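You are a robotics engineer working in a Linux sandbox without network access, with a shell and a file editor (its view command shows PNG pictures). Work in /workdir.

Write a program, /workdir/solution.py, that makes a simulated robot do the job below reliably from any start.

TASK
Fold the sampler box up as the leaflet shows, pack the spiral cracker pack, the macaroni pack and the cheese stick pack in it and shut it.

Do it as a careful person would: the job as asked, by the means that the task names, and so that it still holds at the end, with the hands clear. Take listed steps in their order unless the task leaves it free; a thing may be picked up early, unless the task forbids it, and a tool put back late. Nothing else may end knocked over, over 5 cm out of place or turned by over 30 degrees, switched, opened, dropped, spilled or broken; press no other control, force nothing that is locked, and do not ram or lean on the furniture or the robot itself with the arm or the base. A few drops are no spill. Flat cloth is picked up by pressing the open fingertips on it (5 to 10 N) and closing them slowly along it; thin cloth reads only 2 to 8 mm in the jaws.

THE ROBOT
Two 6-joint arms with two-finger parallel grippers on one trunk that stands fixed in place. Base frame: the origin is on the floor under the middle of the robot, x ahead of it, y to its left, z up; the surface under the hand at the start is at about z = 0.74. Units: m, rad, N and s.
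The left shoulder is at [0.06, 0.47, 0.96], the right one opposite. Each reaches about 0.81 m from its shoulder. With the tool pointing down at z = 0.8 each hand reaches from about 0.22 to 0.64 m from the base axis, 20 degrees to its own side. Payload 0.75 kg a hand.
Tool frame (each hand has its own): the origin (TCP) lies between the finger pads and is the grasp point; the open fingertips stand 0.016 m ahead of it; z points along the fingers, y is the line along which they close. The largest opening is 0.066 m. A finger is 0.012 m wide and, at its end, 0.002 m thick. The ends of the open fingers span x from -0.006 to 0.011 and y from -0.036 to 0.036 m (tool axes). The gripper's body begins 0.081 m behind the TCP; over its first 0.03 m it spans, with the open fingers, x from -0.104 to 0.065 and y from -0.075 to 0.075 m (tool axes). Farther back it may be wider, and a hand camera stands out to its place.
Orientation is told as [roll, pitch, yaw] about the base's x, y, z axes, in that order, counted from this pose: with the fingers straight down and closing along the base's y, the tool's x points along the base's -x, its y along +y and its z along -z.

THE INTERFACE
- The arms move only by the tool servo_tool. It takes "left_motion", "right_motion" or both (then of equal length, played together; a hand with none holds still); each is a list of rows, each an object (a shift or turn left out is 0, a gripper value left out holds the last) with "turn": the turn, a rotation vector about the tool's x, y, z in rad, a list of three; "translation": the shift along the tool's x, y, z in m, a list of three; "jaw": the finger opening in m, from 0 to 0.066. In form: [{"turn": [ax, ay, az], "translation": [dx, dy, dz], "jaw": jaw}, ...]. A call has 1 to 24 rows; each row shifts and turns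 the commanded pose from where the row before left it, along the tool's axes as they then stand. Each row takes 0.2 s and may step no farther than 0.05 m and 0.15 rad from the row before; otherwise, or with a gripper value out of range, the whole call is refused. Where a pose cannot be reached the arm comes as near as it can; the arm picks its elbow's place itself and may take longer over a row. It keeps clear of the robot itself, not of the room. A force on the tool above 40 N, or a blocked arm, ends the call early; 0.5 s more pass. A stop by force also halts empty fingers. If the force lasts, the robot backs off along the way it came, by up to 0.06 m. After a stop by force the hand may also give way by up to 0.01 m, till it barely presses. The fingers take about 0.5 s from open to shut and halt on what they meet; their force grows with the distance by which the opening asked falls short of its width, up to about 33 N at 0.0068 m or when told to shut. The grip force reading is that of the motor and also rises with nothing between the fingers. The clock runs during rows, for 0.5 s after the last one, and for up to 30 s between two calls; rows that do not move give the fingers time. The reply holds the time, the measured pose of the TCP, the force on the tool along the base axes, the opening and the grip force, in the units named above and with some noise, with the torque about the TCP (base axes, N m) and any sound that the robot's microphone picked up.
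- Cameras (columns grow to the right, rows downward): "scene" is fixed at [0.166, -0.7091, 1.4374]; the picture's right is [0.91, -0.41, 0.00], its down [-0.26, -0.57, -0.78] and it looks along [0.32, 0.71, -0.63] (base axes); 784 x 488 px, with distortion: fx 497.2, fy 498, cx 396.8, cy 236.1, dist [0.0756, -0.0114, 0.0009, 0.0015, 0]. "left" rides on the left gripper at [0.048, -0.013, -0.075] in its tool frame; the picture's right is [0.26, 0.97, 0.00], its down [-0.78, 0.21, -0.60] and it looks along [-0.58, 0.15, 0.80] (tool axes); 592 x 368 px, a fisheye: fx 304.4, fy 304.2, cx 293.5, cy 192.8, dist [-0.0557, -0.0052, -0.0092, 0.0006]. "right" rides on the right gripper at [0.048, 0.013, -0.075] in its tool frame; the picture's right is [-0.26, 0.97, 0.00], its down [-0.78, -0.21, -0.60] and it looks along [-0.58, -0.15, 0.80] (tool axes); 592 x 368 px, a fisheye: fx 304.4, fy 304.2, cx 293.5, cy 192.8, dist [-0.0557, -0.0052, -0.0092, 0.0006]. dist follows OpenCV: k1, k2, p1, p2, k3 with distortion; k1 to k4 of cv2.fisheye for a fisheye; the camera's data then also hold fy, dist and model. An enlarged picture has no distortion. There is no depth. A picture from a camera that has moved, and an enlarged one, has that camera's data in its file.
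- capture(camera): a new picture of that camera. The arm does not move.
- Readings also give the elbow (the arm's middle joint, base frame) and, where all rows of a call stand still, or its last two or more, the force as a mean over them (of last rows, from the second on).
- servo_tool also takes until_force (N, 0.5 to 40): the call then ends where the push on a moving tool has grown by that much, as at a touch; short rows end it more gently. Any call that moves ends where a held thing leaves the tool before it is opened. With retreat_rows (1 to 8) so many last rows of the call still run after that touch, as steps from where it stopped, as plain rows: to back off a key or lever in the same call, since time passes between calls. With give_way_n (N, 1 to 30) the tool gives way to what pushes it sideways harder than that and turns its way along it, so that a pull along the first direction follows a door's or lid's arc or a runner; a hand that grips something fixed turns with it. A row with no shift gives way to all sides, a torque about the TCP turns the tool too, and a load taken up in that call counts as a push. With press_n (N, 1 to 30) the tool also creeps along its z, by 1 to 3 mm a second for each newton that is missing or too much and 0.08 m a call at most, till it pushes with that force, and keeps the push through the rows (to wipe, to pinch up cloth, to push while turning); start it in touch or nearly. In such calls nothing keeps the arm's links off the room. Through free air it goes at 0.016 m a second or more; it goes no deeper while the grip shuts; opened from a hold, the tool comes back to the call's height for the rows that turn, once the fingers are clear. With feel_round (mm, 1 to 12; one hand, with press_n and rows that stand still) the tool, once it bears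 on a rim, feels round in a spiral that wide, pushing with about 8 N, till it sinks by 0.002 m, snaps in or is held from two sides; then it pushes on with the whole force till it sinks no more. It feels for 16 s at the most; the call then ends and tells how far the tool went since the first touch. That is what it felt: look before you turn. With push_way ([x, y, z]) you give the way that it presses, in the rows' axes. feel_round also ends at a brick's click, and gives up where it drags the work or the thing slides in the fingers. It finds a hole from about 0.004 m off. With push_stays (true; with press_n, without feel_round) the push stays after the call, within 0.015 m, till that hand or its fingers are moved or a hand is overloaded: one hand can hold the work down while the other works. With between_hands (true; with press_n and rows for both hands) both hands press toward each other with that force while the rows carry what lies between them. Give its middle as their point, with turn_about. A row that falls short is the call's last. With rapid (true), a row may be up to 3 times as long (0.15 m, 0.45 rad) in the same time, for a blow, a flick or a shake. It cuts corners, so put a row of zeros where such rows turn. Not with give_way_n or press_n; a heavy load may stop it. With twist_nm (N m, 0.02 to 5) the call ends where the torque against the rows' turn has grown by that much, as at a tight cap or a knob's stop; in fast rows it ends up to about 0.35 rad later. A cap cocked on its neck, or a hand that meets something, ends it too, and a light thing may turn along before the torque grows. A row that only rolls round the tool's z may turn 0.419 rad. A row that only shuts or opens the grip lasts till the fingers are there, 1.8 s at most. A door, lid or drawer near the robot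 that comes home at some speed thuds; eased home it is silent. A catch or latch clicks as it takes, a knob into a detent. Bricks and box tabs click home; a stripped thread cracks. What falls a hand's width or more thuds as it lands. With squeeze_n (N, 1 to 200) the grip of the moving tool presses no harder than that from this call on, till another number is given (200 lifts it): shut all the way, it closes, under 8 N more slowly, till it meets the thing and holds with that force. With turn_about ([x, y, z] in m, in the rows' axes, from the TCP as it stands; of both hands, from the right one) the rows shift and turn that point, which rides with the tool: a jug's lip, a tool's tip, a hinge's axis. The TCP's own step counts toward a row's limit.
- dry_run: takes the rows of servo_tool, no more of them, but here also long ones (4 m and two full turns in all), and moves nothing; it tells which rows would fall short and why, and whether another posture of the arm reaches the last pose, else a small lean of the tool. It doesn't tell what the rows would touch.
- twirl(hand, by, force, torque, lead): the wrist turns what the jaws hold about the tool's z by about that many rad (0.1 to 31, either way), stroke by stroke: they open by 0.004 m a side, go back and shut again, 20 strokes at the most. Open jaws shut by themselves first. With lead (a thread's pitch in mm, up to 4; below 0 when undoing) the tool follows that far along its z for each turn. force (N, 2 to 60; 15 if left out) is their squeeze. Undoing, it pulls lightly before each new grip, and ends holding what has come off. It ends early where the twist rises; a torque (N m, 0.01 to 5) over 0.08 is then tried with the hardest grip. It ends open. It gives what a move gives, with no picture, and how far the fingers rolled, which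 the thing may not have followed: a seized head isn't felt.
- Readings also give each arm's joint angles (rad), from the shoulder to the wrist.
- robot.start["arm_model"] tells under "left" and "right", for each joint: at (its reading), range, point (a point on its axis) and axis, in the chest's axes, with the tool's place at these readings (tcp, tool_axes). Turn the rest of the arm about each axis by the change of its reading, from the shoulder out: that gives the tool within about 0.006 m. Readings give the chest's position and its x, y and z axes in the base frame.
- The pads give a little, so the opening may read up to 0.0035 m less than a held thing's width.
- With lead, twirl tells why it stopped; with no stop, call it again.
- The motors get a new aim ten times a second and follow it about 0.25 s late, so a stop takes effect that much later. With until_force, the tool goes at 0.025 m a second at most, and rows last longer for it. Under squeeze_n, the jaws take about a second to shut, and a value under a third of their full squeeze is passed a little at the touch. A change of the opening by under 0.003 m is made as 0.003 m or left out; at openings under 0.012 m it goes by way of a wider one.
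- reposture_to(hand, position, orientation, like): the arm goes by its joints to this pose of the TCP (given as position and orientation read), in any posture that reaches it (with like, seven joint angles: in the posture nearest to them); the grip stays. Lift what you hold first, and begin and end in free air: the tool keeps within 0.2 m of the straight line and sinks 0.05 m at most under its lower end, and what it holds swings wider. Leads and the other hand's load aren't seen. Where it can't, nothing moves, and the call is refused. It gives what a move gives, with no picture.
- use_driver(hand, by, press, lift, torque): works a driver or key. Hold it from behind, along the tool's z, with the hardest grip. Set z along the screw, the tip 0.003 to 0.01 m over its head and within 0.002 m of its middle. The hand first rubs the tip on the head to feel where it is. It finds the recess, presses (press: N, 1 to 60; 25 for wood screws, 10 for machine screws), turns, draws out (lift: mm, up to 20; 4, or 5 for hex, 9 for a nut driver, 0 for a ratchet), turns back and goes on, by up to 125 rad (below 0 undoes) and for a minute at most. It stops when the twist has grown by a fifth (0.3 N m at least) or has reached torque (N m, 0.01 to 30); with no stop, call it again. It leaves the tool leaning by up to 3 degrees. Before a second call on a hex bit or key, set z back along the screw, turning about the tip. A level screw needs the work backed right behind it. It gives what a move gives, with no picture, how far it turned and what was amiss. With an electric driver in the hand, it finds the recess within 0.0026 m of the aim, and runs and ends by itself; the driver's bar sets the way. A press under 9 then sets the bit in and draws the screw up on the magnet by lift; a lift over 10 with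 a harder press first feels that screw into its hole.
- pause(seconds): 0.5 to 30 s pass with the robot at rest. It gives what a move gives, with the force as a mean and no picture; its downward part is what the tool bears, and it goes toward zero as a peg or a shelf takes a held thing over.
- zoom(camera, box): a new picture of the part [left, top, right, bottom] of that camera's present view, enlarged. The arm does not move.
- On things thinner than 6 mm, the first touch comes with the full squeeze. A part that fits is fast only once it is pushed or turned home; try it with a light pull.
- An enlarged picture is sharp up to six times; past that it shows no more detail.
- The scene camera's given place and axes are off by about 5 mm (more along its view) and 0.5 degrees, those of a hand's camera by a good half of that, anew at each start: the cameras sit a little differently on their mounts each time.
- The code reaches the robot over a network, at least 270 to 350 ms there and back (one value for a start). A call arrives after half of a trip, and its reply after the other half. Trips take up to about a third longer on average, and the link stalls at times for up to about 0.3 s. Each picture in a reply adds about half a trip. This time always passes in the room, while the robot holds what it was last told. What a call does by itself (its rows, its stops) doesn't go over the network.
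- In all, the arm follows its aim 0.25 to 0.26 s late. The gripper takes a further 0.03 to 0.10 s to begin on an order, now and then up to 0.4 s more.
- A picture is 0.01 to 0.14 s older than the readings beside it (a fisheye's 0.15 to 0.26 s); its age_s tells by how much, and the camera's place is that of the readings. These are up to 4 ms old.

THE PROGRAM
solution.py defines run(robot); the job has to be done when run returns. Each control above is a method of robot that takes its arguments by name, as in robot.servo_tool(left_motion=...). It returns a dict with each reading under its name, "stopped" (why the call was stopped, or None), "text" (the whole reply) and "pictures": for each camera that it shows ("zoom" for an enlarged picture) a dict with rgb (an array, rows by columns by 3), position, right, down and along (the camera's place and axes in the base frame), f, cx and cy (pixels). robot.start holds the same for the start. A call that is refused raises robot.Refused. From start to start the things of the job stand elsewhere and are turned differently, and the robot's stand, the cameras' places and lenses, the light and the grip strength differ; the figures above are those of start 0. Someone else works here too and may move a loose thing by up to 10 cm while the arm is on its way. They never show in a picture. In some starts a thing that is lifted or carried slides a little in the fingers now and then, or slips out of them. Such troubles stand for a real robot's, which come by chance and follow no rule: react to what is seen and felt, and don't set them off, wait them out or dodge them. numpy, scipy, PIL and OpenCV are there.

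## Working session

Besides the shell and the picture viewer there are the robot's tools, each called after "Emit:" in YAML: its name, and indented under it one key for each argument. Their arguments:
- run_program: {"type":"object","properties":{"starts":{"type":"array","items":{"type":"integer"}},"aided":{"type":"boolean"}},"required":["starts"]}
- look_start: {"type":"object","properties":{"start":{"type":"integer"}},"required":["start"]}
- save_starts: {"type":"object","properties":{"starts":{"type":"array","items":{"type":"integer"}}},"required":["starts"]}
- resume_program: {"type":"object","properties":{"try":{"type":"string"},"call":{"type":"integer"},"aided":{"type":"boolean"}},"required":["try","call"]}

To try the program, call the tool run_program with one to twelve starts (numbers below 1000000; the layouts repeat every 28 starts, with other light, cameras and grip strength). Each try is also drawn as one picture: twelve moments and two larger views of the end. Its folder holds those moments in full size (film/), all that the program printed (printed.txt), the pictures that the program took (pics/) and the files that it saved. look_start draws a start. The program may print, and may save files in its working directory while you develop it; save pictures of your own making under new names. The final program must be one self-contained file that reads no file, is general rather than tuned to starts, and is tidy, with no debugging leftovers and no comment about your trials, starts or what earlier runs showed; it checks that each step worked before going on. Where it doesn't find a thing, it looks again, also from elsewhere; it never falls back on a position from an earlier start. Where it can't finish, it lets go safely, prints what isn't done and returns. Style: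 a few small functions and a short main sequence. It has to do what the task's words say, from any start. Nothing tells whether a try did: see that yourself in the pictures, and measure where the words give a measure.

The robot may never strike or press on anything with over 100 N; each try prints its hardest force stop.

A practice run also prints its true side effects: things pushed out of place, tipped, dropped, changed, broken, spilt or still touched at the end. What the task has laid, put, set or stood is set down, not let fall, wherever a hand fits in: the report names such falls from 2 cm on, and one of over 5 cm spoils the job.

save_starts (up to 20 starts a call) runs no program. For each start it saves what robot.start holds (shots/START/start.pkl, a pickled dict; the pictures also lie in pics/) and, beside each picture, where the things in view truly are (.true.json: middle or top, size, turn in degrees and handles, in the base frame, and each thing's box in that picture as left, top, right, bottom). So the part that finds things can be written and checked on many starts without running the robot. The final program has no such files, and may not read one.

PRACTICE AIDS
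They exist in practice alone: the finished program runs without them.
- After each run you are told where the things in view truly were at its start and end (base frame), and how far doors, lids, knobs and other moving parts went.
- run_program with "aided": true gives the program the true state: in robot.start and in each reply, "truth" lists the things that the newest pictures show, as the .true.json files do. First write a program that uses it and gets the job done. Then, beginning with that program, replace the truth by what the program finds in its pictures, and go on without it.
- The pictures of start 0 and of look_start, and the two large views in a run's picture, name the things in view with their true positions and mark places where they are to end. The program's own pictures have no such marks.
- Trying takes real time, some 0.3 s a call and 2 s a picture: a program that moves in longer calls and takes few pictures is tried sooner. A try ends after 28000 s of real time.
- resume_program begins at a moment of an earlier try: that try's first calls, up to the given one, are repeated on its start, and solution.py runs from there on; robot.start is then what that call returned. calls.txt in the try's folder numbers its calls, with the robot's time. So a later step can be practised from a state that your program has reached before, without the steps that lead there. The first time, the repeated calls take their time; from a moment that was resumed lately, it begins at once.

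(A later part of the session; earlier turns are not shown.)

```bash
cd /workdir; cat src/5_steps.py; cat dev/hooks.py; cat dev/mk.sh
```

```text
# ---------------------------------------------------------------------------------------------- the packs

def choose_grip(arm, source, goals, sideways):
    """The most upright grip on a pack that is in easy reach where it lies and at a goal, and that goal."""
    leans = grid(sideways, (0, 10, -10, 20, -20, 30, -30)).reshape(-1, 2)
    for u, v in sorted(leans, key=lambda angles: 3 * abs(angles[0]) + abs(angles[1])):
        for y in (U, -U):
            grip = rigid(Z * (12 + 0.3 * abs(u)) / 1000, axes(lean(u, v), y))
            fits = lambda T: all(arm.at_ease(moved(T @ grip, z), 0.02) is not None for z in (0, 70))
            if fits(source):
                for goal in (goal @ rigid(np.zeros(3), spin(turn)) for goal in goals for turn in (0, 180)):
                    if fits(goal):
                        return grip, goal
    return None


def pick_up(rig, name, goals, sideways):
    """Grip a pack.  Returns the arm and its poses at the pack and at one of the goals, or None if out of reach."""
    for _ in range(4):
        source = rig.packs[name]
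        arm = rig.left if source[1, 3] > 0 else rig.right
        lift(arm)
        park(arm.other)
        choice = choose_grip(arm, source, goals, sideways)
        if choice is None:
            return None
        grip, goal = choice
        arm.travel(moved(source @ grip, 70), 66)
        seen = fit_pack(rig, View(rig, arm), name)
        if seen is None:
            find_pack(rig, name)
            continue
        rig.packs[name] = seen = seen @ rigid(np.zeros(3), spin(180 * (seen[:3, 0] @ source[:3, 0] < 0)))
        if norm(gap(seen, source) * (1, 1, 1, 0.1, 0.1, 0.1)) < 0.025:
            arm.go([moved(seen @ grip, 28)])
            arm.settle()
            arm.go([seen @ grip])
            close_on(arm, [(seen @ grip, 0)] * 6, 15, name, (25, 42))
            return arm, seen @ grip, goal @ grip
    raise Trouble(f'the {name} keeps moving')


def set_down(arm, T):
    """Lower the held pack to T and open the fingers a little."""
    arm.go([moved(T, 15), T, T])
    arm.go([(T, arm.width + 5)] * 3)
    arm.loaded = False


def carry(arm, name, source, goal, into_box=False):
    """Take the held pack from source to goal and set it down; if that fails, put it back.  Returns where it went."""
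    rig, box, arm.loaded = arm.rig, arm.rig.box, True
    pack = rig.packs.pop(name)
    try:
        arm.go([moved(source, 75)])
        require(arm.width > 25, f'the {name} slipped out of the fingers')
        arm.travel(moved(goal, 80))
        if into_box:
            locate(arm)
            goal = rig.box @ inv(box) @ goal
        arm.go([moved(goal, 55)])
        arm.settle()
        require(arm.width > 25, f'the {name} slipped out of the fingers')
        set_down(arm, moved(goal, 1))
        pack = goal @ inv(source) @ pack
    except Trouble:
        if arm.width > 25:
            lift(arm)
            arm.travel(moved(source, 75))
            set_down(arm, moved(source, 1))
        raise
    finally:
        rig.packs[name], arm.loaded = pack, False
    return goal


def work_area(rig, goal):
    """Points of the table that the box sweeps on its way to goal, and that the hands need around it there."""
    places = [*np.linspace(rig.place, goal, 8), *(goal + grid((-0.03, 0.03), (-0.02, 0.02), [0]).reshape(-1, 3))]
    return np.vstack([box_points(place, rig.angles) for place in places])[:, :2]


def set_aside(rig, name, area):
    """Move a pack to the nearest free spot that is in easy reach."""
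    here = rig.packs[name]
    side = np.sign(here[1, 3])
    spots = grid(rig.edge + np.arange(0.075, 0.37, 0.015), side * np.arange(0.2, 0.62, 0.015), [TABLE]).reshape(-1, 3)
    others = [apply(T, PACK_POINTS)[:, :2] for pack, T in rig.packs.items() if pack != name]
    free = ((cdist(spots[:, :2], area).min(1) > 0.09) & (cdist(spots[:, :2], np.vstack(others)).min(1) > 0.09) &
            (rig.ends[0] + 0.075 < spots[:, 1]) & (spots[:, 1] < rig.ends[1] - 0.075) & (rig.room(spots) > 0.11) &
            (norm(spots[:, :2] - (0.06, 0.47 * side), axis=1) < 0.53) & (spots[:, 0] > 0.3))
    spots = sorted(spots[free], key=lambda spot: norm(spot - here[:3, 3]))[:12:2]
    held = pick_up(rig, name, [rigid(spot, here[:3, :3]) for spot in spots], (0, 8, -8, 16, -16, 24, -24))
    require(held, f'there is no way to move the {name}')
    arm, source, goal = held
    carry(arm, name, source, goal)
    arm.go([(moved(goal, 3), 60), moved(goal, 85)])
    find_pack(rig, name)


def clear_way(rig, goal):
    """Move the packs that lie in the box's way to goal."""
    area = work_area(rig, goal)
    for _ in range(7):
        gaps = {name: cdist(apply(T, PACK_POINTS)[:, :2], area).min() for name, T in rig.packs.items()}
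        in_the_way = [name for name in sorted(gaps, key=gaps.get) if gaps[name] < 0.022 and name not in rig.packed]
        if not in_the_way:
            return
        set_aside(rig, in_the_way[0], area)
    raise Trouble('the packs stay in the way')


def push_outward(arm, T, out):
    """Tip the open hand inward and slide the pack that it stands over toward the side wall."""
    box = arm.rig.box
    upright = axes(lean(0, 18 * arm.side), U * np.sign(T[:3, 1] @ box[:3, 0]))

    def pose(u, z, tilt, jaw):
        R = rotation(np.cross(out, Z) * radians(tilt))
        return box @ rigid((out * u + vec(0, PACK_V, z) + R @ out * jaw / 2) / 1000, R @ upright), jaw

    arm.go([pose(14, 20, 12, 44), pose(14, 21, 25, 46), pose(34, 21, 25, 46), pose(34, 21, 25, 46),
            pose(28, 30, 25, 46), pose(20, 85, 15, 46)], 12)


def is_packed(rig, name):
    u, v, z = apply(inv(rig.box) @ rig.packs[name], PACK_POINTS).T * 1000
    return np.abs(u).max() < 79 and -78 < v.min() and v.max() < 64


def put_in(rig, name, slot):
    """Put a pack in the box: at its far side (slot 1), its near side (-1) or between them (0)."""
    bring_box(rig, inset=0.05, slack=2 if rig.packed else 1.3)
    find_pack(rig, name)
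    if not is_packed(rig, name):
        goals = [rig.box @ rigid(vec(36 * slot, PACK_V, 3 if slot else 7) / 1000)]
        held = pick_up(rig, name, goals, [0])
        if held is None:
            set_aside(rig, name, work_area(rig, rig.place))
            held = pick_up(rig, name, goals, [0])
        require(held, f'the {name} is out of reach')
        arm, source, goal = held
        T = carry(arm, name, source, goal, into_box=True)
        if slot:
            push_outward(arm, T, slot * U)
        else:
            arm.go([moved(T, 25), moved(T, 80)], 12)
        inspect(arm)
        find_pack(rig, name)
    require(is_packed(rig, name), f'the {name} does not lie in the box')
    rig.packed.add(name)


# ---------------------------------------------------------------------------------------------- the box

def find_packs(rig):
    for name in LABELS:
        if name not in rig.packs:
            find_pack(rig, name)


def fold_side(rig, end):
    name, out = f'{end} side', OUTWARD[end]
    make_room(rig, end, 0)
    hold(rig.right, -50, 20, 38)
    crease = Crease(rig.left, name, (86.5 * out, 45), out * U, 51.5, -U, 8.5)
    crease.stand_up()
    rig.expect({name: 93, f'{end} front ear': -40, f'{end} back ear': -40})
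    rig.left.go([crease.pushing(t, 4) for t in np.linspace(105, 156, 6)])
    for force in (13, 16, 19, 22):
        rig.left.go([crease.pushing(156, force)] * 5)
        if crease.felt_angle() > 154:
            break
    rig.pause(6)
    crease.ease_back(156)
    check(rig.left, name, 87, 104, (-10 * out, 50, 230), (50 * out, 10, 0))


def fold_ear(rig, end, wall):
    """Take an ear in the jaws and turn it about its crease."""
    name, out, way = f'{end} {wall} ear', OUTWARD[end], 1 if wall == 'front' else -1
    arm = rig.left if wall == 'front' else rig.right
    bring_box(rig, *((0.372, 0.393) if end == 'far' else (0.378, 0.41)), toward=0.5 * way)
    hold(arm.other, -150 * way, 15)

    def at(angle, z=0):
        point = panel_point(name, {f'{end} side': 91, name: angle}, 118 * out, 120 * way, 1.5)
        return rig.pose(point + z * Z, lean(-6 * (end == 'far'), 7 * way), spin(angle * out * way) @ U * out * way)

    start = np.clip(rig.angles[name], -12, 90)
    arm.travel(at(start, 50), 62 if start < 45 else 30)
    locate(arm)
    arm.go([at(start)])
    rig.expect({name: 93})
    rig.expect({f'{end} side': 92}, 3)
    close_on(arm, [(at(start), 0)] * 4, 20, name)
    arm.go([at(angle) for angle in np.linspace(start, 159, int(160 - start) // 6 + 1)])
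    rig.pause(6)
    require(arm.width > 1, f'the {name} slipped out of the fingers')
    arm.go([at(angle) for angle in np.linspace(159, 96, 11)] + [(at(96), 20)] * 3 + [at(96, 45)])
    check(arm, name, 82, 112, (-80 * out, 20 * way, 190), (50 * out, 60 * way, 20))


def inner_point(front, bend, inset, z):
    """A point of the inner wall, with the front wall at one angle and the two creases above it bent by another."""
    top = max(bend / 7, bend - 120)
    return panel_point('inner wall', {'front wall': front, 'wall top': top, 'inner wall': bend - top},
                       0, 188.4 - inset, z)


def raise_front(rig):
    """Stand the inner wall up and raise the front wall by it."""
    arm = rig.left
    bring_box(rig, inset=0.065, toward=0.4)
    hold(rig.right, -112, 25)
    crease = Crease(arm, 'inner wall', (0, 132.5), V, 55.9, V)
    crease.stand_up((32, 37), 4.5)
    crease.take_as_handle(lambda jaw: rig.pose(inner_point(0, 90, 16, 0), -Z, V, jaw), 20)
    at = lambda front, bend: rig.pose(inner_point(front, bend, 16, 1.5), lean(0, 90 - front - bend), V)
    rig.expect({'front wall': 50, 'inner wall': 30})
    arm.go([at(front, 90 - 0.75 * front) for front in np.linspace(0, 92, 13)])
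    rig.pause(6)
    arm.go([at(front, 48.6 - 0.3 * front) for front in np.linspace(92, 54, 5)] + [(at(54, 32), 20)] * 3 +
           [moved(at(54, 32), 35)])
    check(arm, 'front wall', 35, 70, (-150, 130, 170), (0, 80, 20))


def press_tabs_home(rig):
    """Press on the crest of the double wall while the hand that grips it works it down, till its tabs are home."""
    left, right = rig.arms
    rig.expect({'front wall': 90.5, 'wall top': 60, 'inner wall': 119}, 1.5)
    on_crest, clicks = lambda: rig.pose((-55, 74, 57), lean(-22, -25), spin(315) @ V), rig.clicks
    lift(right)
    right.travel(moved(on_crest(), 70), 0)
    locate(right)
    crest, grip = on_crest(), left.tip()
    press(right, crest, 16)
    left.go([(grip, 0)] * 5, squeeze_n=5)
    bear(right, crest, 31)
    for _ in range(6):
        clicked = rig.clicks > clicks
        for squeeze, pull in ((3, 0), (10, 12), (200, 17)):
            left.go([(grip, 0, pull)] * 6, squeeze_n=squeeze)
        left.go([(left.tip(), 15)] * 2 + [(grip, 15)] * 2)
        if clicked:
            break
    right.go([right.tip(), crest @ rigid(-0.09 * Z)])
    require(rig.clicks > clicks, 'the tabs do not click home')


def roll_inner_wall(rig):
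    """Roll the inner wall over the ears, squeeze the double wall and lock it with its tabs."""
    arm = rig.left
    bring_box(rig, inset=0.065, toward=0.4, slack=1.3)
    hold(rig.right, -112, 25)

    def inside(front, bend, slant, outside=None, inset=18, off=0):
        point = inner_point(front, bend, inset, -1.5 - off) + 45 * U
        jaw = (outside - point[1]) / np.cos(radians(slant)) if outside else 56
        return rig.pose(point, lean(0, slant), V, -jaw), jaw

    def outside(front, off=0):
        return rig.pose(panel_point('front wall', {'front wall': front}, 45, 124, -off), lean(0, 45), V, 66), 66

    if rig.angles['wall top'] + rig.angles['inner wall'] < 65:
        way = [inside(52, 32, 25, off=14), inside(52, 32, 25), inside(70, 48, 25), inside(85, 70, 25),
               inside(90, 90, 25, 98), inside(90, 105, 25, 90)]
    else:
        way = [outside(45, 20), outside(55), outside(75), outside(91)]
    arm.travel(moved(way[0][0], 50), way[0][1])
    locate(arm)
    try:
        arm.go(way + [inside(90, 120, 22, 85)], 12)
        wall = rig.pose((45, 83.5, 20), lean(10, 0), V, 10)
        arm.go([inside(90, 135, 18, 84, 16), inside(90, 150, 12, 84, 14), inside(90, 165, 5, 84, 14), (wall, 12)] +
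               [(wall, 0)] * 3, 5, squeeze_n=200)
        for _ in range(4):
            arm.go([(arm.tip(), 0, 3)] * 6)
            if arm.width < 10.5:
                break
        require(7 < arm.width < 14, 'the fingers do not hold the double wall')
        press_tabs_home(rig)
    except Trouble:
        rig.expect({'front wall': 50, 'inner wall': 70})
        rig.expect({'wall top': 38}, 5)
        arm.go([(arm.tip(), jaw) for jaw in (20, 35, 50, 66, 66)] + [moved(arm.tip(), 70, 15 * V)])
        raise
    park(rig.right)
    arm.go([(arm.tip(), jaw) for jaw in (20, 40, 40)] + [moved(arm.tip(), 70)], squeeze_n=200)
    rig.expect({'wall top': 90, 'inner wall': 90}, 1.5)
    rig.expect({'front wall': 89.5})


def lock_front(rig):
    """Lock the double front wall.  It stays upright only when its tabs are home."""
    if rig.angles['front wall'] < 80:
        roll_inner_wall(rig)
    check(rig.left, 'front wall', 80, 102, (0, 20, 230), (0, 30, 0))
    rig.expect(dict.fromkeys(('front wall', 'wall top', 'inner wall', 'far front ear', 'near front ear'), 90), 1.5)


def fold_back_and_flap(rig):
    """Raise the back wall by the flap, then lay the lid back, which folds the flap in."""
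    arm = rig.right
    bring_box(rig, toward=-0.5)
    hold(rig.left, -10, 20, 66)
    crease = Crease(arm, 'flap', (0, -285.6), -V, 42.9, V)
    crease.stand_up()
    point = lambda back, flap, z: panel_point('flap', {'back wall': back, 'flap': flap}, 0, -312.5, z)
    crease.take_as_handle(lambda jaw: rig.pose(point(0, 90, 0), -Z, V, -jaw), 15)

    def at(back, flap):
        along, up = polar(back) * back / 30
        return rig.pose(point(back, flap, 1.5) + (0, -along, up), lean(0, back + flap - 90), V)

    rig.expect({'back wall': 4, 'flap': 56})
    arm.go([at(back, 90 - back) for back in np.linspace(0, 90, 18)])
    require(arm.width > 1, 'the flap slipped out of the fingers')
    arm.go([at(back, 100 - back / 0.9) for back in np.linspace(90, 0, 18)])
    rig.pause(6)
    arm.go([at(0, flap) for flap in (90, 80, 70)] + [(at(0, 70), 30)] * 3 + [moved(at(0, 70), 60, -15 * V)])
    check(arm, 'flap', 42, 75, (-60, -290, 220), (0, -220, 0))


def fold_wing(rig, end):
    name, out = f'{end} wing', OUTWARD[end]
    make_room(rig, end, 0.8)
    hold(rig.left, -126, 25)
    crease = Crease(rig.right, name, (82 * out, -232), out * U, 43.3, U, 5.7)
    crease.stand_up((24, 27))
    rig.expect({name: 93})
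    rig.expect({'back wall': 1}, 3)
    rig.right.go([crease.pushing(t, np.interp(t, (105, 175), (3, 9))) for t in (*np.linspace(105, 175, 7), 175, 175, 175)])
    crease.ease_back(170)
    check(rig.right, name, 85, 110, (-10 * out, -240, 230), (40 * out, -190, 0))


def steady_box(rig):
    """Press on the front wall, so that the box does not tip while its lid comes up."""
    hold(rig.left, 77, 35, z=55, force=16)
< truncated lines 341-367 >
...ind_lid(rig, back, lid, off=0):
    """The pose of the shut fingers on the outside of the lid, near its free edge."""
    reach, slant = (np.interp(back + lid, (6, 30), ends) for ends in ((267, 252), (45, 55)))
    point = panel_point('lid', {'back wall': back, 'lid': lid}, 0, -reach, -3 - off)
    return rig.pose(point, lean(0, 0.17 * lid - slant), U)


def tuck_flap(rig):
    """Push the lid over with one hand while the other sweeps its flap in behind the front wall."""
    left, right = rig.arms
    steady_box(rig)

    def sweeping(v, z, slant, newtons=0):
        return rig.pose((0, v, z), lean(0, slant), -U), None, rig.box[:3, 1] * -newtons

    back, lid = max(6, rig.angles['back wall'] - 14), np.clip(rig.angles['lid'] - 5, 0, 45)
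    start = behind_lid(rig, back, lid)
    clear = moved(start, 15, -60 * V)
    right.travel(moved(clear, 90), 0)
    rig.expect({'back wall': 89, 'lid': 92, 'flap': 88})
    right.go([clear, moved(start, 0, -35 * V), start])
    right.go([behind_lid(rig, angle, lid) for angle in np.linspace(back, 90, 12)] +
             [behind_lid(rig, 90, angle) for angle in np.linspace(lid, 50, 8)])
    left.holds = None
    left.go([left.tip(), sweeping(80, 62, 35), sweeping(108, 64, 18)])
    right.go([behind_lid(rig, 90, angle) for angle in np.linspace(50, 72, 5)])
    left.settle()
    right.settle()
    for ways in (np.linspace((100, 65, 18, 71), (66, 65, 18, 63), 8)[[*range(8), 7, 7]],
                 np.linspace((66, 65, 18, 65), (68, 60, 26, 74), 6), np.linspace((68, 60, 26, 76), (74, 60, 32, 82), 4)):
        rig.play({left: left.plan([sweeping(v, z, slant, 2.5) for v, z, slant, _ in ways]),
                  right: right.plan([behind_lid(rig, 90, angle) for *_, angle in ways])})
    left.go([sweeping(85, 62, 32), sweeping(115, 100, 32)])


def shut_lid(rig):
    arm, slope = rig.right, lambda: 180 - rig.angles['back wall'] - rig.angles['lid']
    if slope() > 12:
        tuck_flap(rig)
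    else:
        arm.travel(behind_lid(rig, 90, 70), 0)
    down = behind_lid(rig, 90, 90, -0.5)
    arm.go([behind_lid(rig, 90, 85), down, down])
    require(gap(arm.tip(), down)[2] < 0.012, 'the lid does not go down')
    arm.settle()
    rig.pause(6)
    park(arm)
    rig.expect({'back wall': 89, 'lid': 92})
    inspect(rig.left, (-130, 30, 190), (0, 10, 30))
    require(slope() < 4, f'the lid stands open by {slope():.0f} degrees')


def withdraw(rig):
    """Let go of whatever the hands hold and take them clear."""
    for arm in sorted(rig.arms, key=lambda arm: arm.holds is not None):
        here = arm.tip()
        if here[2, 3] < 0.96:
            arm.go([here] + [(here, min(66, arm.width + 20) if arm.holds is None else None)] * 4)
            arm.go([here @ rigid(-0.04 * Z)])
        park(arm)


def persist(rig, step, *arguments):
    """Try a step till it has worked, letting go and looking afresh after each failure."""
    for attempt in range(6):
        try:
            if attempt:
                withdraw(rig)
            if attempt and step is not survey:
                inspect(rig.left)
            return step(rig, *arguments)
        except Trouble:
            if attempt == 5:
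                raise


STEPS = [
    ('find the blank', survey),
    ('find the packs', find_packs),
    *[(f'fold the {end} side up', fold_side, end) for end in OUTWARD],
    *[(f'fold the {end} {wall} ear in', fold_ear, end, wall) for wall in ('front', 'back') for end in OUTWARD],
    ('raise the front wall', raise_front),
    ('roll the inner wall over', lock_front),
    ('fold the back wall and the flap', fold_back_and_flap),
    *[(f'fold the {end} wing in', fold_wing, end) for end in OUTWARD],
    *[(f'put the {name} in', put_in, name, slot) for name, slot in zip(LABELS, (1, -1, 0))],
    ('raise the lid', raise_lid),
    ('shut the lid', shut_lid),
]


def run(robot):
    rig, to_do = Rig(robot), list(STEPS)
    try:
        while to_do:
            persist(rig, *to_do[0][1:])
            del to_do[0]
        print('The box is folded, packed and shut.')
    except (Trouble, robot.Refused) as trouble:
        print(f'Stopped: {trouble}. Not done:', '; '.join(what for what, *_ in to_do))
    with suppress(Trouble, robot.Refused):
        withdraw(rig)


# ================================================================ DEV HOOKS (not part of the final program)
import sys as _sys, pickle as _pickle, time as _time, os as _os
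np.set_printoptions(precision=3, suppress=True, linewidth=200)
D = dict(n=0, truth={}, seen={}, gauge=None, time=0, views=[], t0=_time.time(), step='')
def log(*a, f='log.txt'):
    with open(f, 'a') as o: print(*a, file=o)
    if f == 'log.txt': log(*a, f='moves.txt')
def _name(n):
    return n.replace('sampler box ', '').replace('left ', 'far ').replace('right ', 'near ').replace('lid wing', 'wing').replace('lid flap', 'flap')
SHORT = {'far side':'F','near side':'N','far front ear':'Ff','near front ear':'Nf','far back ear':'Fb','near back ear':'Nb','front wall':'front','wall top':'top','inner wall':'inner','back wall':'back','lid':'lid','far wing':'Fw','near wing':'Nw','flap':'flap'}
class Proxy:
    def __init__(s, robot): s.robot, s.start, s.Refused = robot, robot.start, robot.Refused; s.note(robot.start)
    def note(s, r):
        D['time'] = r.get('time_s', D['time']); D['now'] = set(); D['text'] = r.get('text', '')
        for t in r.get('truth') or []:
            n = _name(t['name']); o = D['truth'].get(n)
            if o and 'centre' in o and 'centre' in t and n not in SHORT and norm(vec(*o['centre']) - t['centre']) > 0.015 and not any(k in caller(4) for k in ('carry', 'drag', 'push_outward')): log('  MOVED', D['n'], n, caller(3), np.round(o['centre'], 3), np.round(t['centre'], 3), round(t['yaw'] - o['yaw']), 'seen at', D['seen'][n])
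        for t in r.get('truth') or []: n = _name(t['name']); D['truth'][n] = t; D['seen'][n] = D['n']; D['now'].add(n)
    def __getattr__(s, k):
        def call(**kw):
            r = getattr(s.robot, k)(**kw); D['n'] += 1; s.note(r)
            if r.get('stopped'):
                log('  STOP', D['n'], caller(2), r['stopped'][:150], f='moves.txt'); log(D['n'], r['text'], kw, f='stops.txt')
            return r
        return call
def t_angles(): return {n: D['truth'][n]['now'] for n in SHORT if n in D['now']}
def t_place(raw=False):
    t = {n: D['truth'][n] for n in D['now']}
    if 'sampler box' not in t: return None
    b = t['sampler box']; c = vec(*b['centre'][:2]); y = radians((b['yaw'] + 360) % 360 - 180); ys = []
    for k in ('lid', 'front wall', 'inner wall', 'back wall', 'flap', 'wall top'):
        if k in t: d = vec(*t[k]['centre'][:2]) - c; d *= np.sign(d @ vec(-np.sin(y), np.cos(y))); ys.append((np.arctan2(-d[0], d[1]), d @ d))
    ys.append((y, 0.06 ** 2)); y = np.average([a for a, _ in ys], weights=[w for _, w in ys])
    if raw or D['gauge'] is None: return vec(*c, y)
    T = D['gauge'] @ lying((*c, y)); return vec(*T[:2, 3], np.arctan2(T[1, 0], T[0, 0]))
def t_pack(name):
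    if name not in D['now']: return None
    t = D['truth'][name]; return D['gauge'] @ lying((*t['centre'][:2], radians(t['yaw'])), t['foot_top_z'][0] - TABLE)
def s_angles(a): return ' '.join(f'{SHORT[n]}={a[n]:.0f}' for n in SHORT if n in a and abs(a[n]) >= 1)
def s_place(p): return '-' if p is None else f'({p[0]*1000:.0f},{p[1]*1000:.0f},{np.degrees(p[2]):.1f})'
def caller(n=2, skip=('note', 'call', 'go', 'play', 'persist', 'run', '_play', '_play2', '_fit_box', '_fit_pack', '_init', '__init__', '<dictcomp>', '<listcomp>', 'require', 'plan')):
    f = _sys._getframe(1); names = []
    while f and len(names) < n:
        if f.f_code.co_name not in skip: names.append(f.f_code.co_name + (':%d' % f.f_lineno if not names else ''))
        f = f.f_back
    return '<'.join(names)
def s_arm(arm):
    if arm.rig.place is None: return ''
    B = inv(arm.rig.box); p = (B @ arm.tip())[:3, 3] * 1000; e = p - (B @ arm.tip(arm.aim))[:3, 3] * 1000
    return f"{arm.name[0]}[{p[0]:.0f} {p[1]:.0f} {p[2]:.0f}] e[{e[0]:.0f} {e[1]:.0f} {e[2]:.0f}] F[{' '.join('%.0f' % f for f in B[:3, :3] @ arm.force)}] w{arm.width:.1f} g{arm.grip:.0f}"
play_, fit_box_, fit_pack_, init_, pause_ = Rig.play, fit_box, fit_pack, View.__init__, Rig.pause
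def _play(rig, plans, **kw):
    try: play_(rig, plans, **kw)
    finally:
        heard = D['text'].split('heard')[1][:30].replace('\n', ' ') if 'heard' in D['text'] else ''
        log(D['n'], caller(), *map(s_arm, plans), '|', s_angles(t_angles()), s_place(t_place()), heard, f='moves.txt')
        if 'left the tool' in D['text'] or 'thud' in heard: log('  !', D['n'], caller(), D['text'][:120].replace('\n', ' '), heard)
def _init(view, rig, arm=None):
    init_(view, rig, arm); view.n = D['n']
    D['views'].append(dict(n=D['n'], step=D['step'], who=caller(3), arm=arm and arm.name, lens={k: v for k, v in view.lens.items() if k != 'rgb'}, q=arm and view.q, mount=arm and view.mount, pose=view.pose, colour=view.colour,
        place=rig.place, angles=dict(rig.angles), doubts=dict(rig.doubts), packs=dict(rig.packs), truth={n: D['truth'][n] for n in D['now']}, t_place=t_place(), gauge=D['gauge'],
        qs=[a.q for a in rig.arms], widths=[a.width for a in rig.arms], room=(rig.edge, rig.ends, rig.leaflet)))
def _fit_box(rig, views, guesses, spread):
    before, loose = rig.place, [n for n in CREASES if rig.doubts[n] > 4]; expected = dict(rig.angles); doubt = fit_box_(rig, views, guesses, spread); tp, ta = t_place(), t_angles(); ok = doubt is not None
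    v = views[-1]; f = v.pose[:3, 3] + v.pose[:3, 2] * (v.pose[2, 3] - TABLE) / max(0.5, -v.pose[2, 2])
    err = None if tp is None else np.r_[(apply(rig.box @ inv(lying(tp)), f) - f)[:2] * 1000, np.degrees(rig.place[2] - tp[2])]
    off = [n for n in ta if abs(rig.angles[n] - ta[n]) > 8 and rig.doubts[n] <= 4]
    text = ' '.join(f"{SHORT[n]}={rig.angles[n]:.0f}{'?' if rig.doubts[n] > 4 else ''}/{'%.0f' % ta[n] if n in ta else '-'}" for n in SHORT if n in loose or n in off)
    big = err is not None and np.abs(err * (1, 1, 2)).max() > 3.5
    log('  fit', D['n'], caller(2), f'{doubt * 1000:.1f}' if ok else 'FAIL', ' '.join(f'm{d[0]} w{d[1]:.2f}' for d in DEBUG), 'err', None if err is None else np.round(err, 1), text, f='log.txt' if not ok or big or off and spread > 0.005 else 'moves.txt')
    if CONF.get('aid_box'):
        if tp is not None and (not ok or big): rig.place = tp
        for n in ta:
            if n in off or not ok and n in loose: rig.angles[n] = ta[n]
        return doubt if ok else 0.001
    return doubt
def _fit_pack(rig, view, name):
    got, true = fit_pack_(rig, view, name), t_pack(name)
    if true is not None and got is not None:
        e = gap(got, true); log('  pack', D['n'], name[:6], caller(1), 'err', np.round(e[:3] * 1000, 1), round((np.degrees(e[5]) + 90) % 180 - 90, 1), f'{DEBUG[0]:.2f}', f='log.txt' if norm(e[:2]) > 0.008 else 'moves.txt')
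    if true is not None and rig.place is not None and norm(true[:2, 3] - rig.place[:2]) < 0.12:
        T = inv(rig.box) @ true; log('  in box', name[:6], np.round(T[:3, 3] * 1000), round(np.degrees(np.arctan2(T[1, 0], T[0, 0]))), 'tilt', D['truth'][name].get('tilt'), 'seen' if got is not None else 'UNSEEN', f='moves.txt')
    return true if CONF.get('aid_pack') else got
Rig.play, fit_box, fit_pack, View.__init__ = _play, _fit_box, _fit_pack, _init
def _save(rig, number):
    state = dict(rig={k: v for k, v in rig.__dict__.items() if k not in ('robot', 'left', 'right', 'arms')}, arms=[{k: v for k, v in a.__dict__.items() if k != 'rig'} for a in rig.arms],
                 D={k: D[k] for k in ('n', 'gauge')}, number=number)
    _pickle.dump(state, open(f'step{number:02d}.pkl', 'wb')); _pickle.dump(D['views'], open('views.pkl', 'wb'))
def _load(robot, path):
    qs = np.array([np.array(robot.start[f'{n}_joint angles'])[JOINTS] for n in ('left', 'right')])
    state = min((_pickle.load(open(p, 'rb')) for p in path.split(':')), key=lambda s: norm(qs - [a['q'] for a in s['arms']])); rig = Rig.__new__(Rig); rig.__dict__.update(state['rig']); rig.robot = robot; rig.arms = []
    for d in state['arms']: a = Arm.__new__(Arm); a.__dict__.update(d); a.rig = rig; rig.arms.append(a)
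    rig.__dict__.setdefault('clicks', 0); rig.__dict__.setdefault('packed', set())
    if not hasattr(rig, 'doubts'): rig.angles.pop('base'); rig.doubts = {n: 1.5 * (abs(rig.angles[n]) > 0.5) for n in CREASES}
    for a in rig.arms:
        if a.limits.shape != (2, 6): a.limits = (a.limits + (0.05, -0.05)).T; a.limits[0, 2] = 0.3
    rig.left, rig.right = rig.arms; D.update(state['D']); return rig, state['number']
def _traced(step):
    def traced(rig, *a):
        try: return step(rig, *a)
        except Trouble as e:
            import traceback; tb = traceback.extract_tb(_sys.exc_info()[2])
            log('  TROUBLE', D['n'], e, '<'.join(f'{f.name}:{f.lineno}' for f in tb[::-1] if f.name not in ('require', 'play', '_play', 'go', 'traced'))[:90], '|', s_angles(t_angles()))
            if CONF.get('stop'): raise SystemError
            raise
        finally:
            if step.__name__ == 'survey' and t_place(True) is not None and rig.place is not None:
                D['gauge'] = None; tp = t_place(True); D['gauge'] = rig.box @ inv(lying(tp))
                log('  gauge', np.round((rig.place - tp) * (1000, 1000, 57.3), 1), 'edge', np.round(rig.edge, 3), np.round(rig.ends, 2), np.round(rig.leaflet, 3))
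    return traced
for _k, (_what, _step, *_a) in enumerate(STEPS):
    STEPS[_k] = (_what, _traced(_step), *_a)
survey = STEPS[0][1]
def run(robot):
    robot = Proxy(robot); first = 0
    if CONF.get('resume'): rig, first = _load(robot, CONF['resume'])
    else: rig = Rig(robot)
    try:
        for number, (what, step, *arguments) in list(enumerate(STEPS))[first:CONF.get('until')]:
            _save(rig, number); D['step'] = what
            log(f"{number} {what} @{D['n']} t={D['time']:.0f} real={_time.time() - D['t0']:.0f}", s_angles(t_angles()), s_place(t_place()))
            persist(rig, step, *arguments)
        _save(rig, number + 1)
        if not CONF.get('until'): withdraw(rig); print('done')
        log(f"END @{D['n']} t={D['time']:.0f} real={_time.time() - D['t0']:.0f}", s_angles(t_angles()), s_place(t_place()))
    except (Trouble, robot.Refused, SystemError) as e:
        log('STOPPED', D['n'], e); print('stopped', e)
    finally: _pickle.dump(D['views'], open('views.pkl', 'wb'))
#!/bin/bash
# dev/mk.sh 'aid_box=1,aid_pack=1' [run-prefix step]...  -> solution.py with hooks
cd /workdir; r=""; conf=$1; shift; ps=""
while [ -n "$1" ]; do p=$(ls -d /workdir/runs/$1* | head -1)/step$(printf %02d $2).pkl; ps="$ps${ps:+:}$p"; python3 -c "import pickle;print('$p','call',pickle.load(open('$p','rb'))['D']['n'])"; shift 2; done
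[ -n "$ps" ] && r=",resume='$ps'"
{ cat src/[0-9]_*.py; echo; echo "CONF = dict($conf$r)"; cat dev/hooks.py; cat dev/extra.py 2>/dev/null; } > solution.py; python3 -c "import ast;ast.parse(open('/workdir/solution.py').read())"
```

```bash
cd /workdir; sed -n 336,372p src/5_steps.py; cat dev/l.sh dev/m.sh; ls runs | tail -20; dev/l.sh '064_start20' 60 220
```

```text
def steady_box(rig):
    """Press on the front wall, so that the box does not tip while its lid comes up."""
    hold(rig.left, 77, 35, z=55, force=16)


def raise_lid(rig):
    """Swing the lid up by its near wing, so that it stays high enough for a finger to get behind it."""
    arm = rig.right
    bring_box(rig, slack=2.5)
    steady_box(rig)

    def at(back, z=0):
        point = panel_point('near wing', {'back wall': back, 'near wing': 91}, -112, -205, 1.5)
        return rig.pose(point + z * Z, lean(0, 0.56 * back - 25), U)

    start = np.clip(rig.angles['back wall'] - 2, 2, 20)
    arm.travel(at(start, 50), 36)
    locate(arm)
    arm.go([at(start)])
    rig.expect({'back wall': 20})
    close_on(arm, [(at(start), 0)] * 4, 8, 'near wing')
    arm.go([at(back) for back in np.linspace(start, 72, 13)])
    arm.settle(2)
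    rig.pause(5)
    arm.go([at(back) for back in np.linspace(72, 36, 6)] + [(at(36), 24)] * 3 + [moved(at(36), 50, 30 * V)])
    arm.go([moved(arm.tip(), 40)])
    check(arm, 'back wall', 8, 70, (-130, -220, 300), (0, -130, 40))


def behind_lid(rig, back, lid, off=0):
    """The pose of the shut fingers on the outside of the lid, near its free edge."""
    reach, slant = (np.interp(back + lid, (6, 30), ends) for ends in ((267, 252), (45, 55)))
    point = panel_point('lid', {'back wall': back, 'lid': lid}, 0, -reach, -3 - off)
    return rig.pose(point, lean(0, 0.17 * lid - slant), U)

#!/bin/bash
# dev/l.sh run [n] [width]: events of a run's log, with the step they belong to
for d in /workdir/runs/$1; do echo "== $(basename $d)"; awk '/^[0-9]+ /{step=$1" "$2" "$4" "$5; next} /gauge/{next} {if(step!=last){print step; last=step} print}' $d/log.txt | sed -E 's/\| .*//;s/ +/ /g;s/\[ /[/g;s/ the / /g;s/time_s.*: (thud)/\1/;s/\(the readings.*measured one//;s/:[0-9]+</</g;s/<traced//;s/<<module>//' | cut -c1-${3:-135} | head -${2:-12}; done
#!/bin/bash
# dev/m.sh run first last [keep-angles regex]: moves between two calls
awk -v a=$2 -v b=$3 '{n=($1=="fit"||$1=="TROUBLE"||$1=="pack"||$1=="MOVED")?$2:$1} n+0>=a && n+0<=b && $1!="MOVED" && $1!="in"' /workdir/runs/$1/moves.txt | python3 -c "
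import sys,re
keep=re.compile('^(${4:-front|top|inner})$')
for l in sys.stdin:
    l=re.sub(r' ([A-Za-z]+)=[0-9/?-]+',lambda m:m[0] if keep.match(m[1]) else '',l.rstrip()); l=re.sub(r':\d+<[\w<>]+','',l); l=re.sub(r' +',' ',l).replace('[ ','[').replace(' | ',' ').replace('stops so far','')
    print(l[:150])"
063_start4
063_start55
063_start7
064_start20
064_start25
064_start29
064_start39
064_start4
064_start55
065_start29
066_start25
067_start29
068_start20
068_start29
068_start39
069_start29
070_start29
071_start29
072_start29
073_start29
== 064_start20
9 roll inner wall
 fit 315 inspect<check 0.5 m120 w0.00 m113 w0.00 err [-0.5 5.4 -0.1] front=95/90
13 put spiral cracker
 fit 483 locate<carry FAIL m60 w0.21 err [-0.6 0.7 0.1] 
 MOVED 484 spiral cracker pack travel<look<inspect [0.467 0.034 0.843] [0.429 0.024 0.891] -73 seen at 483
17 shut lid @561
 MOVED 566 sampler box tuck_flap<shut_lid [0.433 0.045 0.741] [0.446 0.078 0.741] 1 seen at 565
 MOVED 566 spiral cracker pack tuck_flap<shut_lid [0.491 0.039 0.757] [0.504 0.072 0.757] 1 seen at 565
 MOVED 566 macaroni pack tuck_flap<shut_lid [0.384 0.032 0.757] [0.397 0.063 0.757] 1 seen at 565
 MOVED 566 cheese stick pack tuck_flap<shut_lid [0.436 0.033 0.757] [0.449 0.065 0.757] 0 seen at 565
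 TROUBLE 570 stopped in row 2 (right hand): force on tool passed its limit at 45 N  settle<tuck_flap<shut_lid:1561 
 fit 578 inspect FAIL m37 w0.45 m15 w0.54 err [-13.3 -49.8 -0.7] back=89?/45 lid=92?/20 Nw=93/78 flap=88?/57
 fit 580 inspect FAIL m153 w0.49 m95 w0.44 err [-14.3 -50.2 -0.7] back=89?/45 lid=92?/20 Nw=93/78 flap=88?/57
 fit 582 inspect FAIL m25 w0.21 m34 w0.34 err [-14.2 -49.9 -0.7] back=89?/45 lid=92?/20 Nw=93/78 flap=88?/57
 fit 584 inspect FAIL m59 w0.42 m54 w0.31 err [-13.3 -49.8 -0.2] back=89?/43 lid=92?/18 Nw=93/78 flap=88?/52
 fit 589 inspect 2.5 m43 w0.10 m11 w0.42 err [-9.8 -47.1 -0.3] F=83/92 N=39?/89 Ff=-1/- Nf=87?/- Fb=36?/94 Nb=75?/93 front=8?/- inner=1/91 back=4/43 lid=89/18 Fw=42?/93 Nw=93?/78 flap=24/52
 fit 591 inspect FAIL m105 w0.19 m9 w0.49 err [-9.9 -47.3 -0.3] N=39?/89 Nf=87?/90 Fb=36?/- Nb=75?/93 front=8?/89 inner=1/91 back=4/43 lid=89/18 Fw=42?/93 Nw=93?/78 flap=24/52
 fit 593 inspect FAIL m15 w0.64 m0 w0.67 err [-10.6 -47.2 -0.3] F=83/92 N=39?/89 Nf=87?/- Fb=36?/94 Nb=75?/93 front=8?/- inner=1/91 back=4/43 lid=89/18 Fw=42?/93 Nw=93?/78 flap=24/52
 fit 595 inspect FAIL m33 w0.58 m20 w0.56 err [-10.4 -47.4 -0.3] F=83/92 N=39?/89 Nf=87?/- Fb=36?/94 Nb=75?/93 front=8?/- inner=1/91 back=4/43 lid=89/18 Fw=42?/93 Nw=93?/78 flap=24/52
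 fit 600 inspect 4.0 m38 w0.12 m41 w0.08 err [1.4 -49.5 0.7] F=93/92 N=36?/89 Ff=-4/- Nf=87?/- Fb=36?/94 Nb=75?/93 front=5?/- inner=-1?/91 back=11/43 lid=73/18 Fw=51?/93 Nw=93?/78 flap=24?/52
 fit 602 inspect 1.1 m101 w0.08 m29 w0.41 err [0.3 -48. 0.2] N=26/89 Nf=72?/90 Fb=21?/- Nb=69?/93 front=5/89 inner=1/91 back=10/43 lid=72/18 Fw=52?/93 Nw=78?/78 flap=18/52
 fit 604 locate<hold 1.9 m33 w0.00 err [0.7 -45.6 0.5] N=26/89 Nf=72?/- Fb=21?/94 Nb=69?/93 front=4/89 inner=0/91 back=10/43 lid=72/18 Fw=52?/93 Nw=78?/78
 TROUBLE 607 fingers find nothing to press on bear<press<hold<steady_box<tuck_flap<shut_lid:1561 
 fit 613 inspect 2.1 m38 w0.10 m39 w0.09 err [0.1 -51. 0.2] N=26/89 Nf=72?/- Fb=6?/94 Nb=69?/93 inner=0/91 back=10/43 lid=71/18 Fw=52/93 Nw=78?/78 flap=18/52
 fit 615 inspect 0.9 m99 w0.10 m28 w0.40 err [0.5 -48.4 0.1] N=26/89 Nf=60?/90 Fb=-6?/- Nb=69?/93 front=4/89 inner=0/91 back=10/43 lid=71/18 Fw=52/93 Nw=75?/78 flap=18/52
 fit 617 locate<hold 1.7 m36 w0.00 err [-0.3 -45.8 0.4] N=26/89 Nf=60?/- Fb=-6?/94 Nb=69?/93 front=4/89 inner=0/91 back=10/43 lid=71/18 Fw=52/93 Nw=75?/78
 TROUBLE 620 fingers find nothing to press on bear<press<hold<steady_box<tuck_flap<shut_lid:1561 
 fit 626 inspect 1.8 m48 w0.09 m48 w0.09 err [1.1 -51.5 0.2] N=26/89 Nf=60?/- Fb=-6?/94 Nb=69?/93 inner=0/91 back=10/43 lid=71/18 Fw=52/93 Nw=75?/78 flap=18/52
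 fit 628 inspect 1.2 m89 w0.12 m25 w0.39 err [0.4 -47.9 -0. ] N=26/89 Nf=57?/90 Fb=-6?/- Nb=69?/93 front=4/89 inner=1/91 back=11/43 lid=72/18 Fw=52/93 Nw=72?/78 flap=19/52
 fit 630 locate<hold 1.7 m35 w0.00 err [-0.7 -44.8 0.3] N=26/89 Nf=57?/- Fb=-6?/94 Nb=69?/93 front=4/89 inner=1/91 back=11/43 lid=72/18 Fw=52/93 Nw=72?/78
 TROUBLE 633 fingers find nothing to press on bear<press<hold<steady_box<tuck_flap<shut_lid:1561 
STOPPED 633 fingers find nothing to press on
```

```bash
cd /workdir; dev/m.sh 064_start20 540 578 'back|lid|flap|Nw|Fw'; echo; grep -l "^END" runs/0[5-7]*/log.txt
```

```text
 fit 540 inspect 0.4 m165 w0.00 m165 w0.00 err [1. -0.3 -0.1]
542 travel r[-127 -457 263] e[-2 2 3] F[4 1 2] w66.0 g0 Fw=93 Nw=92 flap=56 (428,38,-0.3)
543 travel l[-35 -9 190] e[-3 -4 5] F[-4 4 0] w66.0 g0 Fw=93 Nw=92 (428,38,-0.4)
 pack 544 spiral find_pack:950 err [-0.2 -0.6 -3. ] 0.4 0.68
 pack 544 macaro find_pack:950 err [-0.3 -0.3 -3. ] -0.1 0.81
 pack 544 cheese find_pack:950 err [0.8 -0.4 -3. ] -0.6 0.85
545 travel l[-2 72 127] e[-2 -5 2] F[4 -4 -2] w44.2 g0 Fw=93 Nw=92 (428,38,-0.4)
 fit 546 locate 0.9 m92 w0.00 err [-0.1 2.9 0.1]
547 press l[-1 70 66] e[-1 -7 4] F[-1 -0 2] w44.2 g0 Fw=93 Nw=92 (428,38,-0.4)
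548 settle l[-0 78 62] e[-0 1 -0] F[-0 -0 0] w44.2 g0 Fw=93 Nw=92 (428,38,-0.4)
549 bear l[-1 79 53] e[-1 2 -2] F[-2 1 10] w44.2 g0 Fw=93 Nw=92 (428,38,-0.4)
550 bear l[-1 79 52] e[-1 2 -3] F[-4 1 18] w44.0 g0 Fw=93 Nw=92 (428,38,-0.4)
551 travel r[-78 -201 93] e[3 3 7] F[-4 -3 1] w35.2 g0 Nw=92 flap=56 (428,38,-0.3)
 fit 552 locate 0.6 m69 w0.00 err [-0.6 1.3 -0.3]
553 raise_lid r[-79 -201 43] e[3 3 7] F[1 1 1] w35.2 g0 Fw=93 Nw=92 flap=56 (428,38,-0.3)
554 close_on r[-79 -202 40] e[2 2 4] F[-0 0 2] w2.2 g12 Fw=93 Nw=93 flap=56 (428,38,-0.3)
555 raise_lid r[-80 -92 131] e[1 -1 3] F[-5 -9 -2] w2.2 g12 back=64 lid=2 Fw=93 Nw=92 flap=56 (429,38,-0.2)
556 settle r[-80 -91 129] e[1 0 1] F[-4 -8 0] w2.2 g12 back=64 lid=3 Fw=93 Nw=92 flap=56 (429,38,-0.2)
558 raise_lid r[-82 -131 153] e[0 2 5] F[-3 -3 -0] w24.2 g0 back=13 Nw=87 flap=56 (429,38,-0.4)
559 raise_lid r[-85 -131 196] e[-3 1 3] F[1 1 -3] w24.2 g0 back=13 Nw=87 flap=56 (429,38,-0.4)
560 travel r[-86 -191 216] e[1 2 6] F[3 3 0] w65.6 g0 back=13 Nw=87 flap=56 (429,38,-0.4)
 fit 561 inspect 0.2 m209 w0.00 m208 w0.00 err [-2.7 -0.8 -0.6] back=14/13
562 travel r[3 -324 127] e[2 3 6] F[-4 -0 1] w30.5 g0 Fw=93 Nw=87 flap=56 (429,38,-0.4)
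563 tuck_flap r[3 -265 22] e[3 2 5] F[-4 -1 2] w0.0 g26 back=16 Fw=93 Nw=87 flap=56 (429,38,-0.5)
564 tuck_flap r[4 7 148] e[4 0 16] F[-9 -11 9] w0.0 g26 back=91 lid=40 Fw=93 Nw=87 flap=56 (429,38,-0.6)
565 tuck_flap l[4 109 65] e[4 1 1] F[0 -0 -4] w44.2 g0 back=91 lid=40 Fw=93 Nw=87 flap=56 (432,45,-1.1)
566 tuck_flap r[19 39 144] e[19 8 50] F[-7 -13 20] w0.0 g26 back=91 lid=40 Fw=93 Nw=86 flap=59 (445,78,-0.4)
567 settle l[1 109 64] e[1 1 -0] F[5 -2 -1] w44.2 g0 back=91 lid=40 Fw=93 Nw=84 flap=62 (445,78,-0.4)
568 settle l[-0 109 64] e[-0 1 -0] F[3 -2 -2] w44.2 g0 back=91 lid=40 Fw=93 Nw=82 flap=61 (445,78,-0.4)
569 settle r[19 34 135] e[19 3 41] F[2 -6 31] w0.0 g26 back=91 lid=41 Fw=93 Nw=78 flap=59 (445,78,-0.4)
570 settle r[18 34 131] e[0 0 0] F[0 -0 -0] w0.0 g0 back=91 lid=40 Fw=93 Nw=78 flap=65 (444,83,0.1)
 TROUBLE 570 stopped in row 2 (right hand): the force on the tool passed its limit at 45 N (the readings are from after the stop); the commanded pose 
571 withdraw l[-0 106 65] e[1 -1 0] F[2 -2 1] w64.2 g0 back=91 lid=40 Fw=93 Nw=78 flap=65 (444,83,0.1)
572 withdraw l[-3 121 99] e[-2 2 -4] F[5 -4 -2] w64.2 g0 back=91 lid=40 Fw=93 Nw=78 flap=57 (444,84,0.1)
573 travel l[-137 380 259] e[-3 -0 -1] F[3 -2 2] w64.2 g0 back=91 lid=40 Fw=93 Nw=78 flap=57 (444,84,0.1)
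574 withdraw r[20 33 132] e[1 -0 0] F[-1 -1 -1] w20.2 g0 back=91 lid=39 Fw=93 Nw=78 flap=57 (441,87,0.1)
575 withdraw r[17 3 157] e[-0 -1 -3] F[6 6 -1] w20.0 g0 back=83 lid=30 Fw=93 Nw=78 flap=57 (441,87,-0.4)
576 travel r[-124 -458 260] e[-3 1 -0] F[5 1 1] w20.0 g0 lid=20 Nw=78 flap=57 (441,87,-0.3)
577 travel l[1 -11 143] e[-0 -2 -3] F[-5 7 0] w64.2 g0 back=45 lid=20 Fw=93 Nw=78 flap=57 (441,87,-0.3)
 fit 578 inspect FAIL m37 w0.45 m15 w0.54 err [-13.3 -49.8 -0.7] back=89?/45 lid=92?/20 Nw=93/78 flap=88?/57

runs/061_start0/log.txt
runs/066_start25/log.txt
runs/068_start29/log.txt
runs/068_start39/log.txt
runs/070_start29/log.txt
runs/071_start29/log.txt
runs/073_start29/log.txt
```

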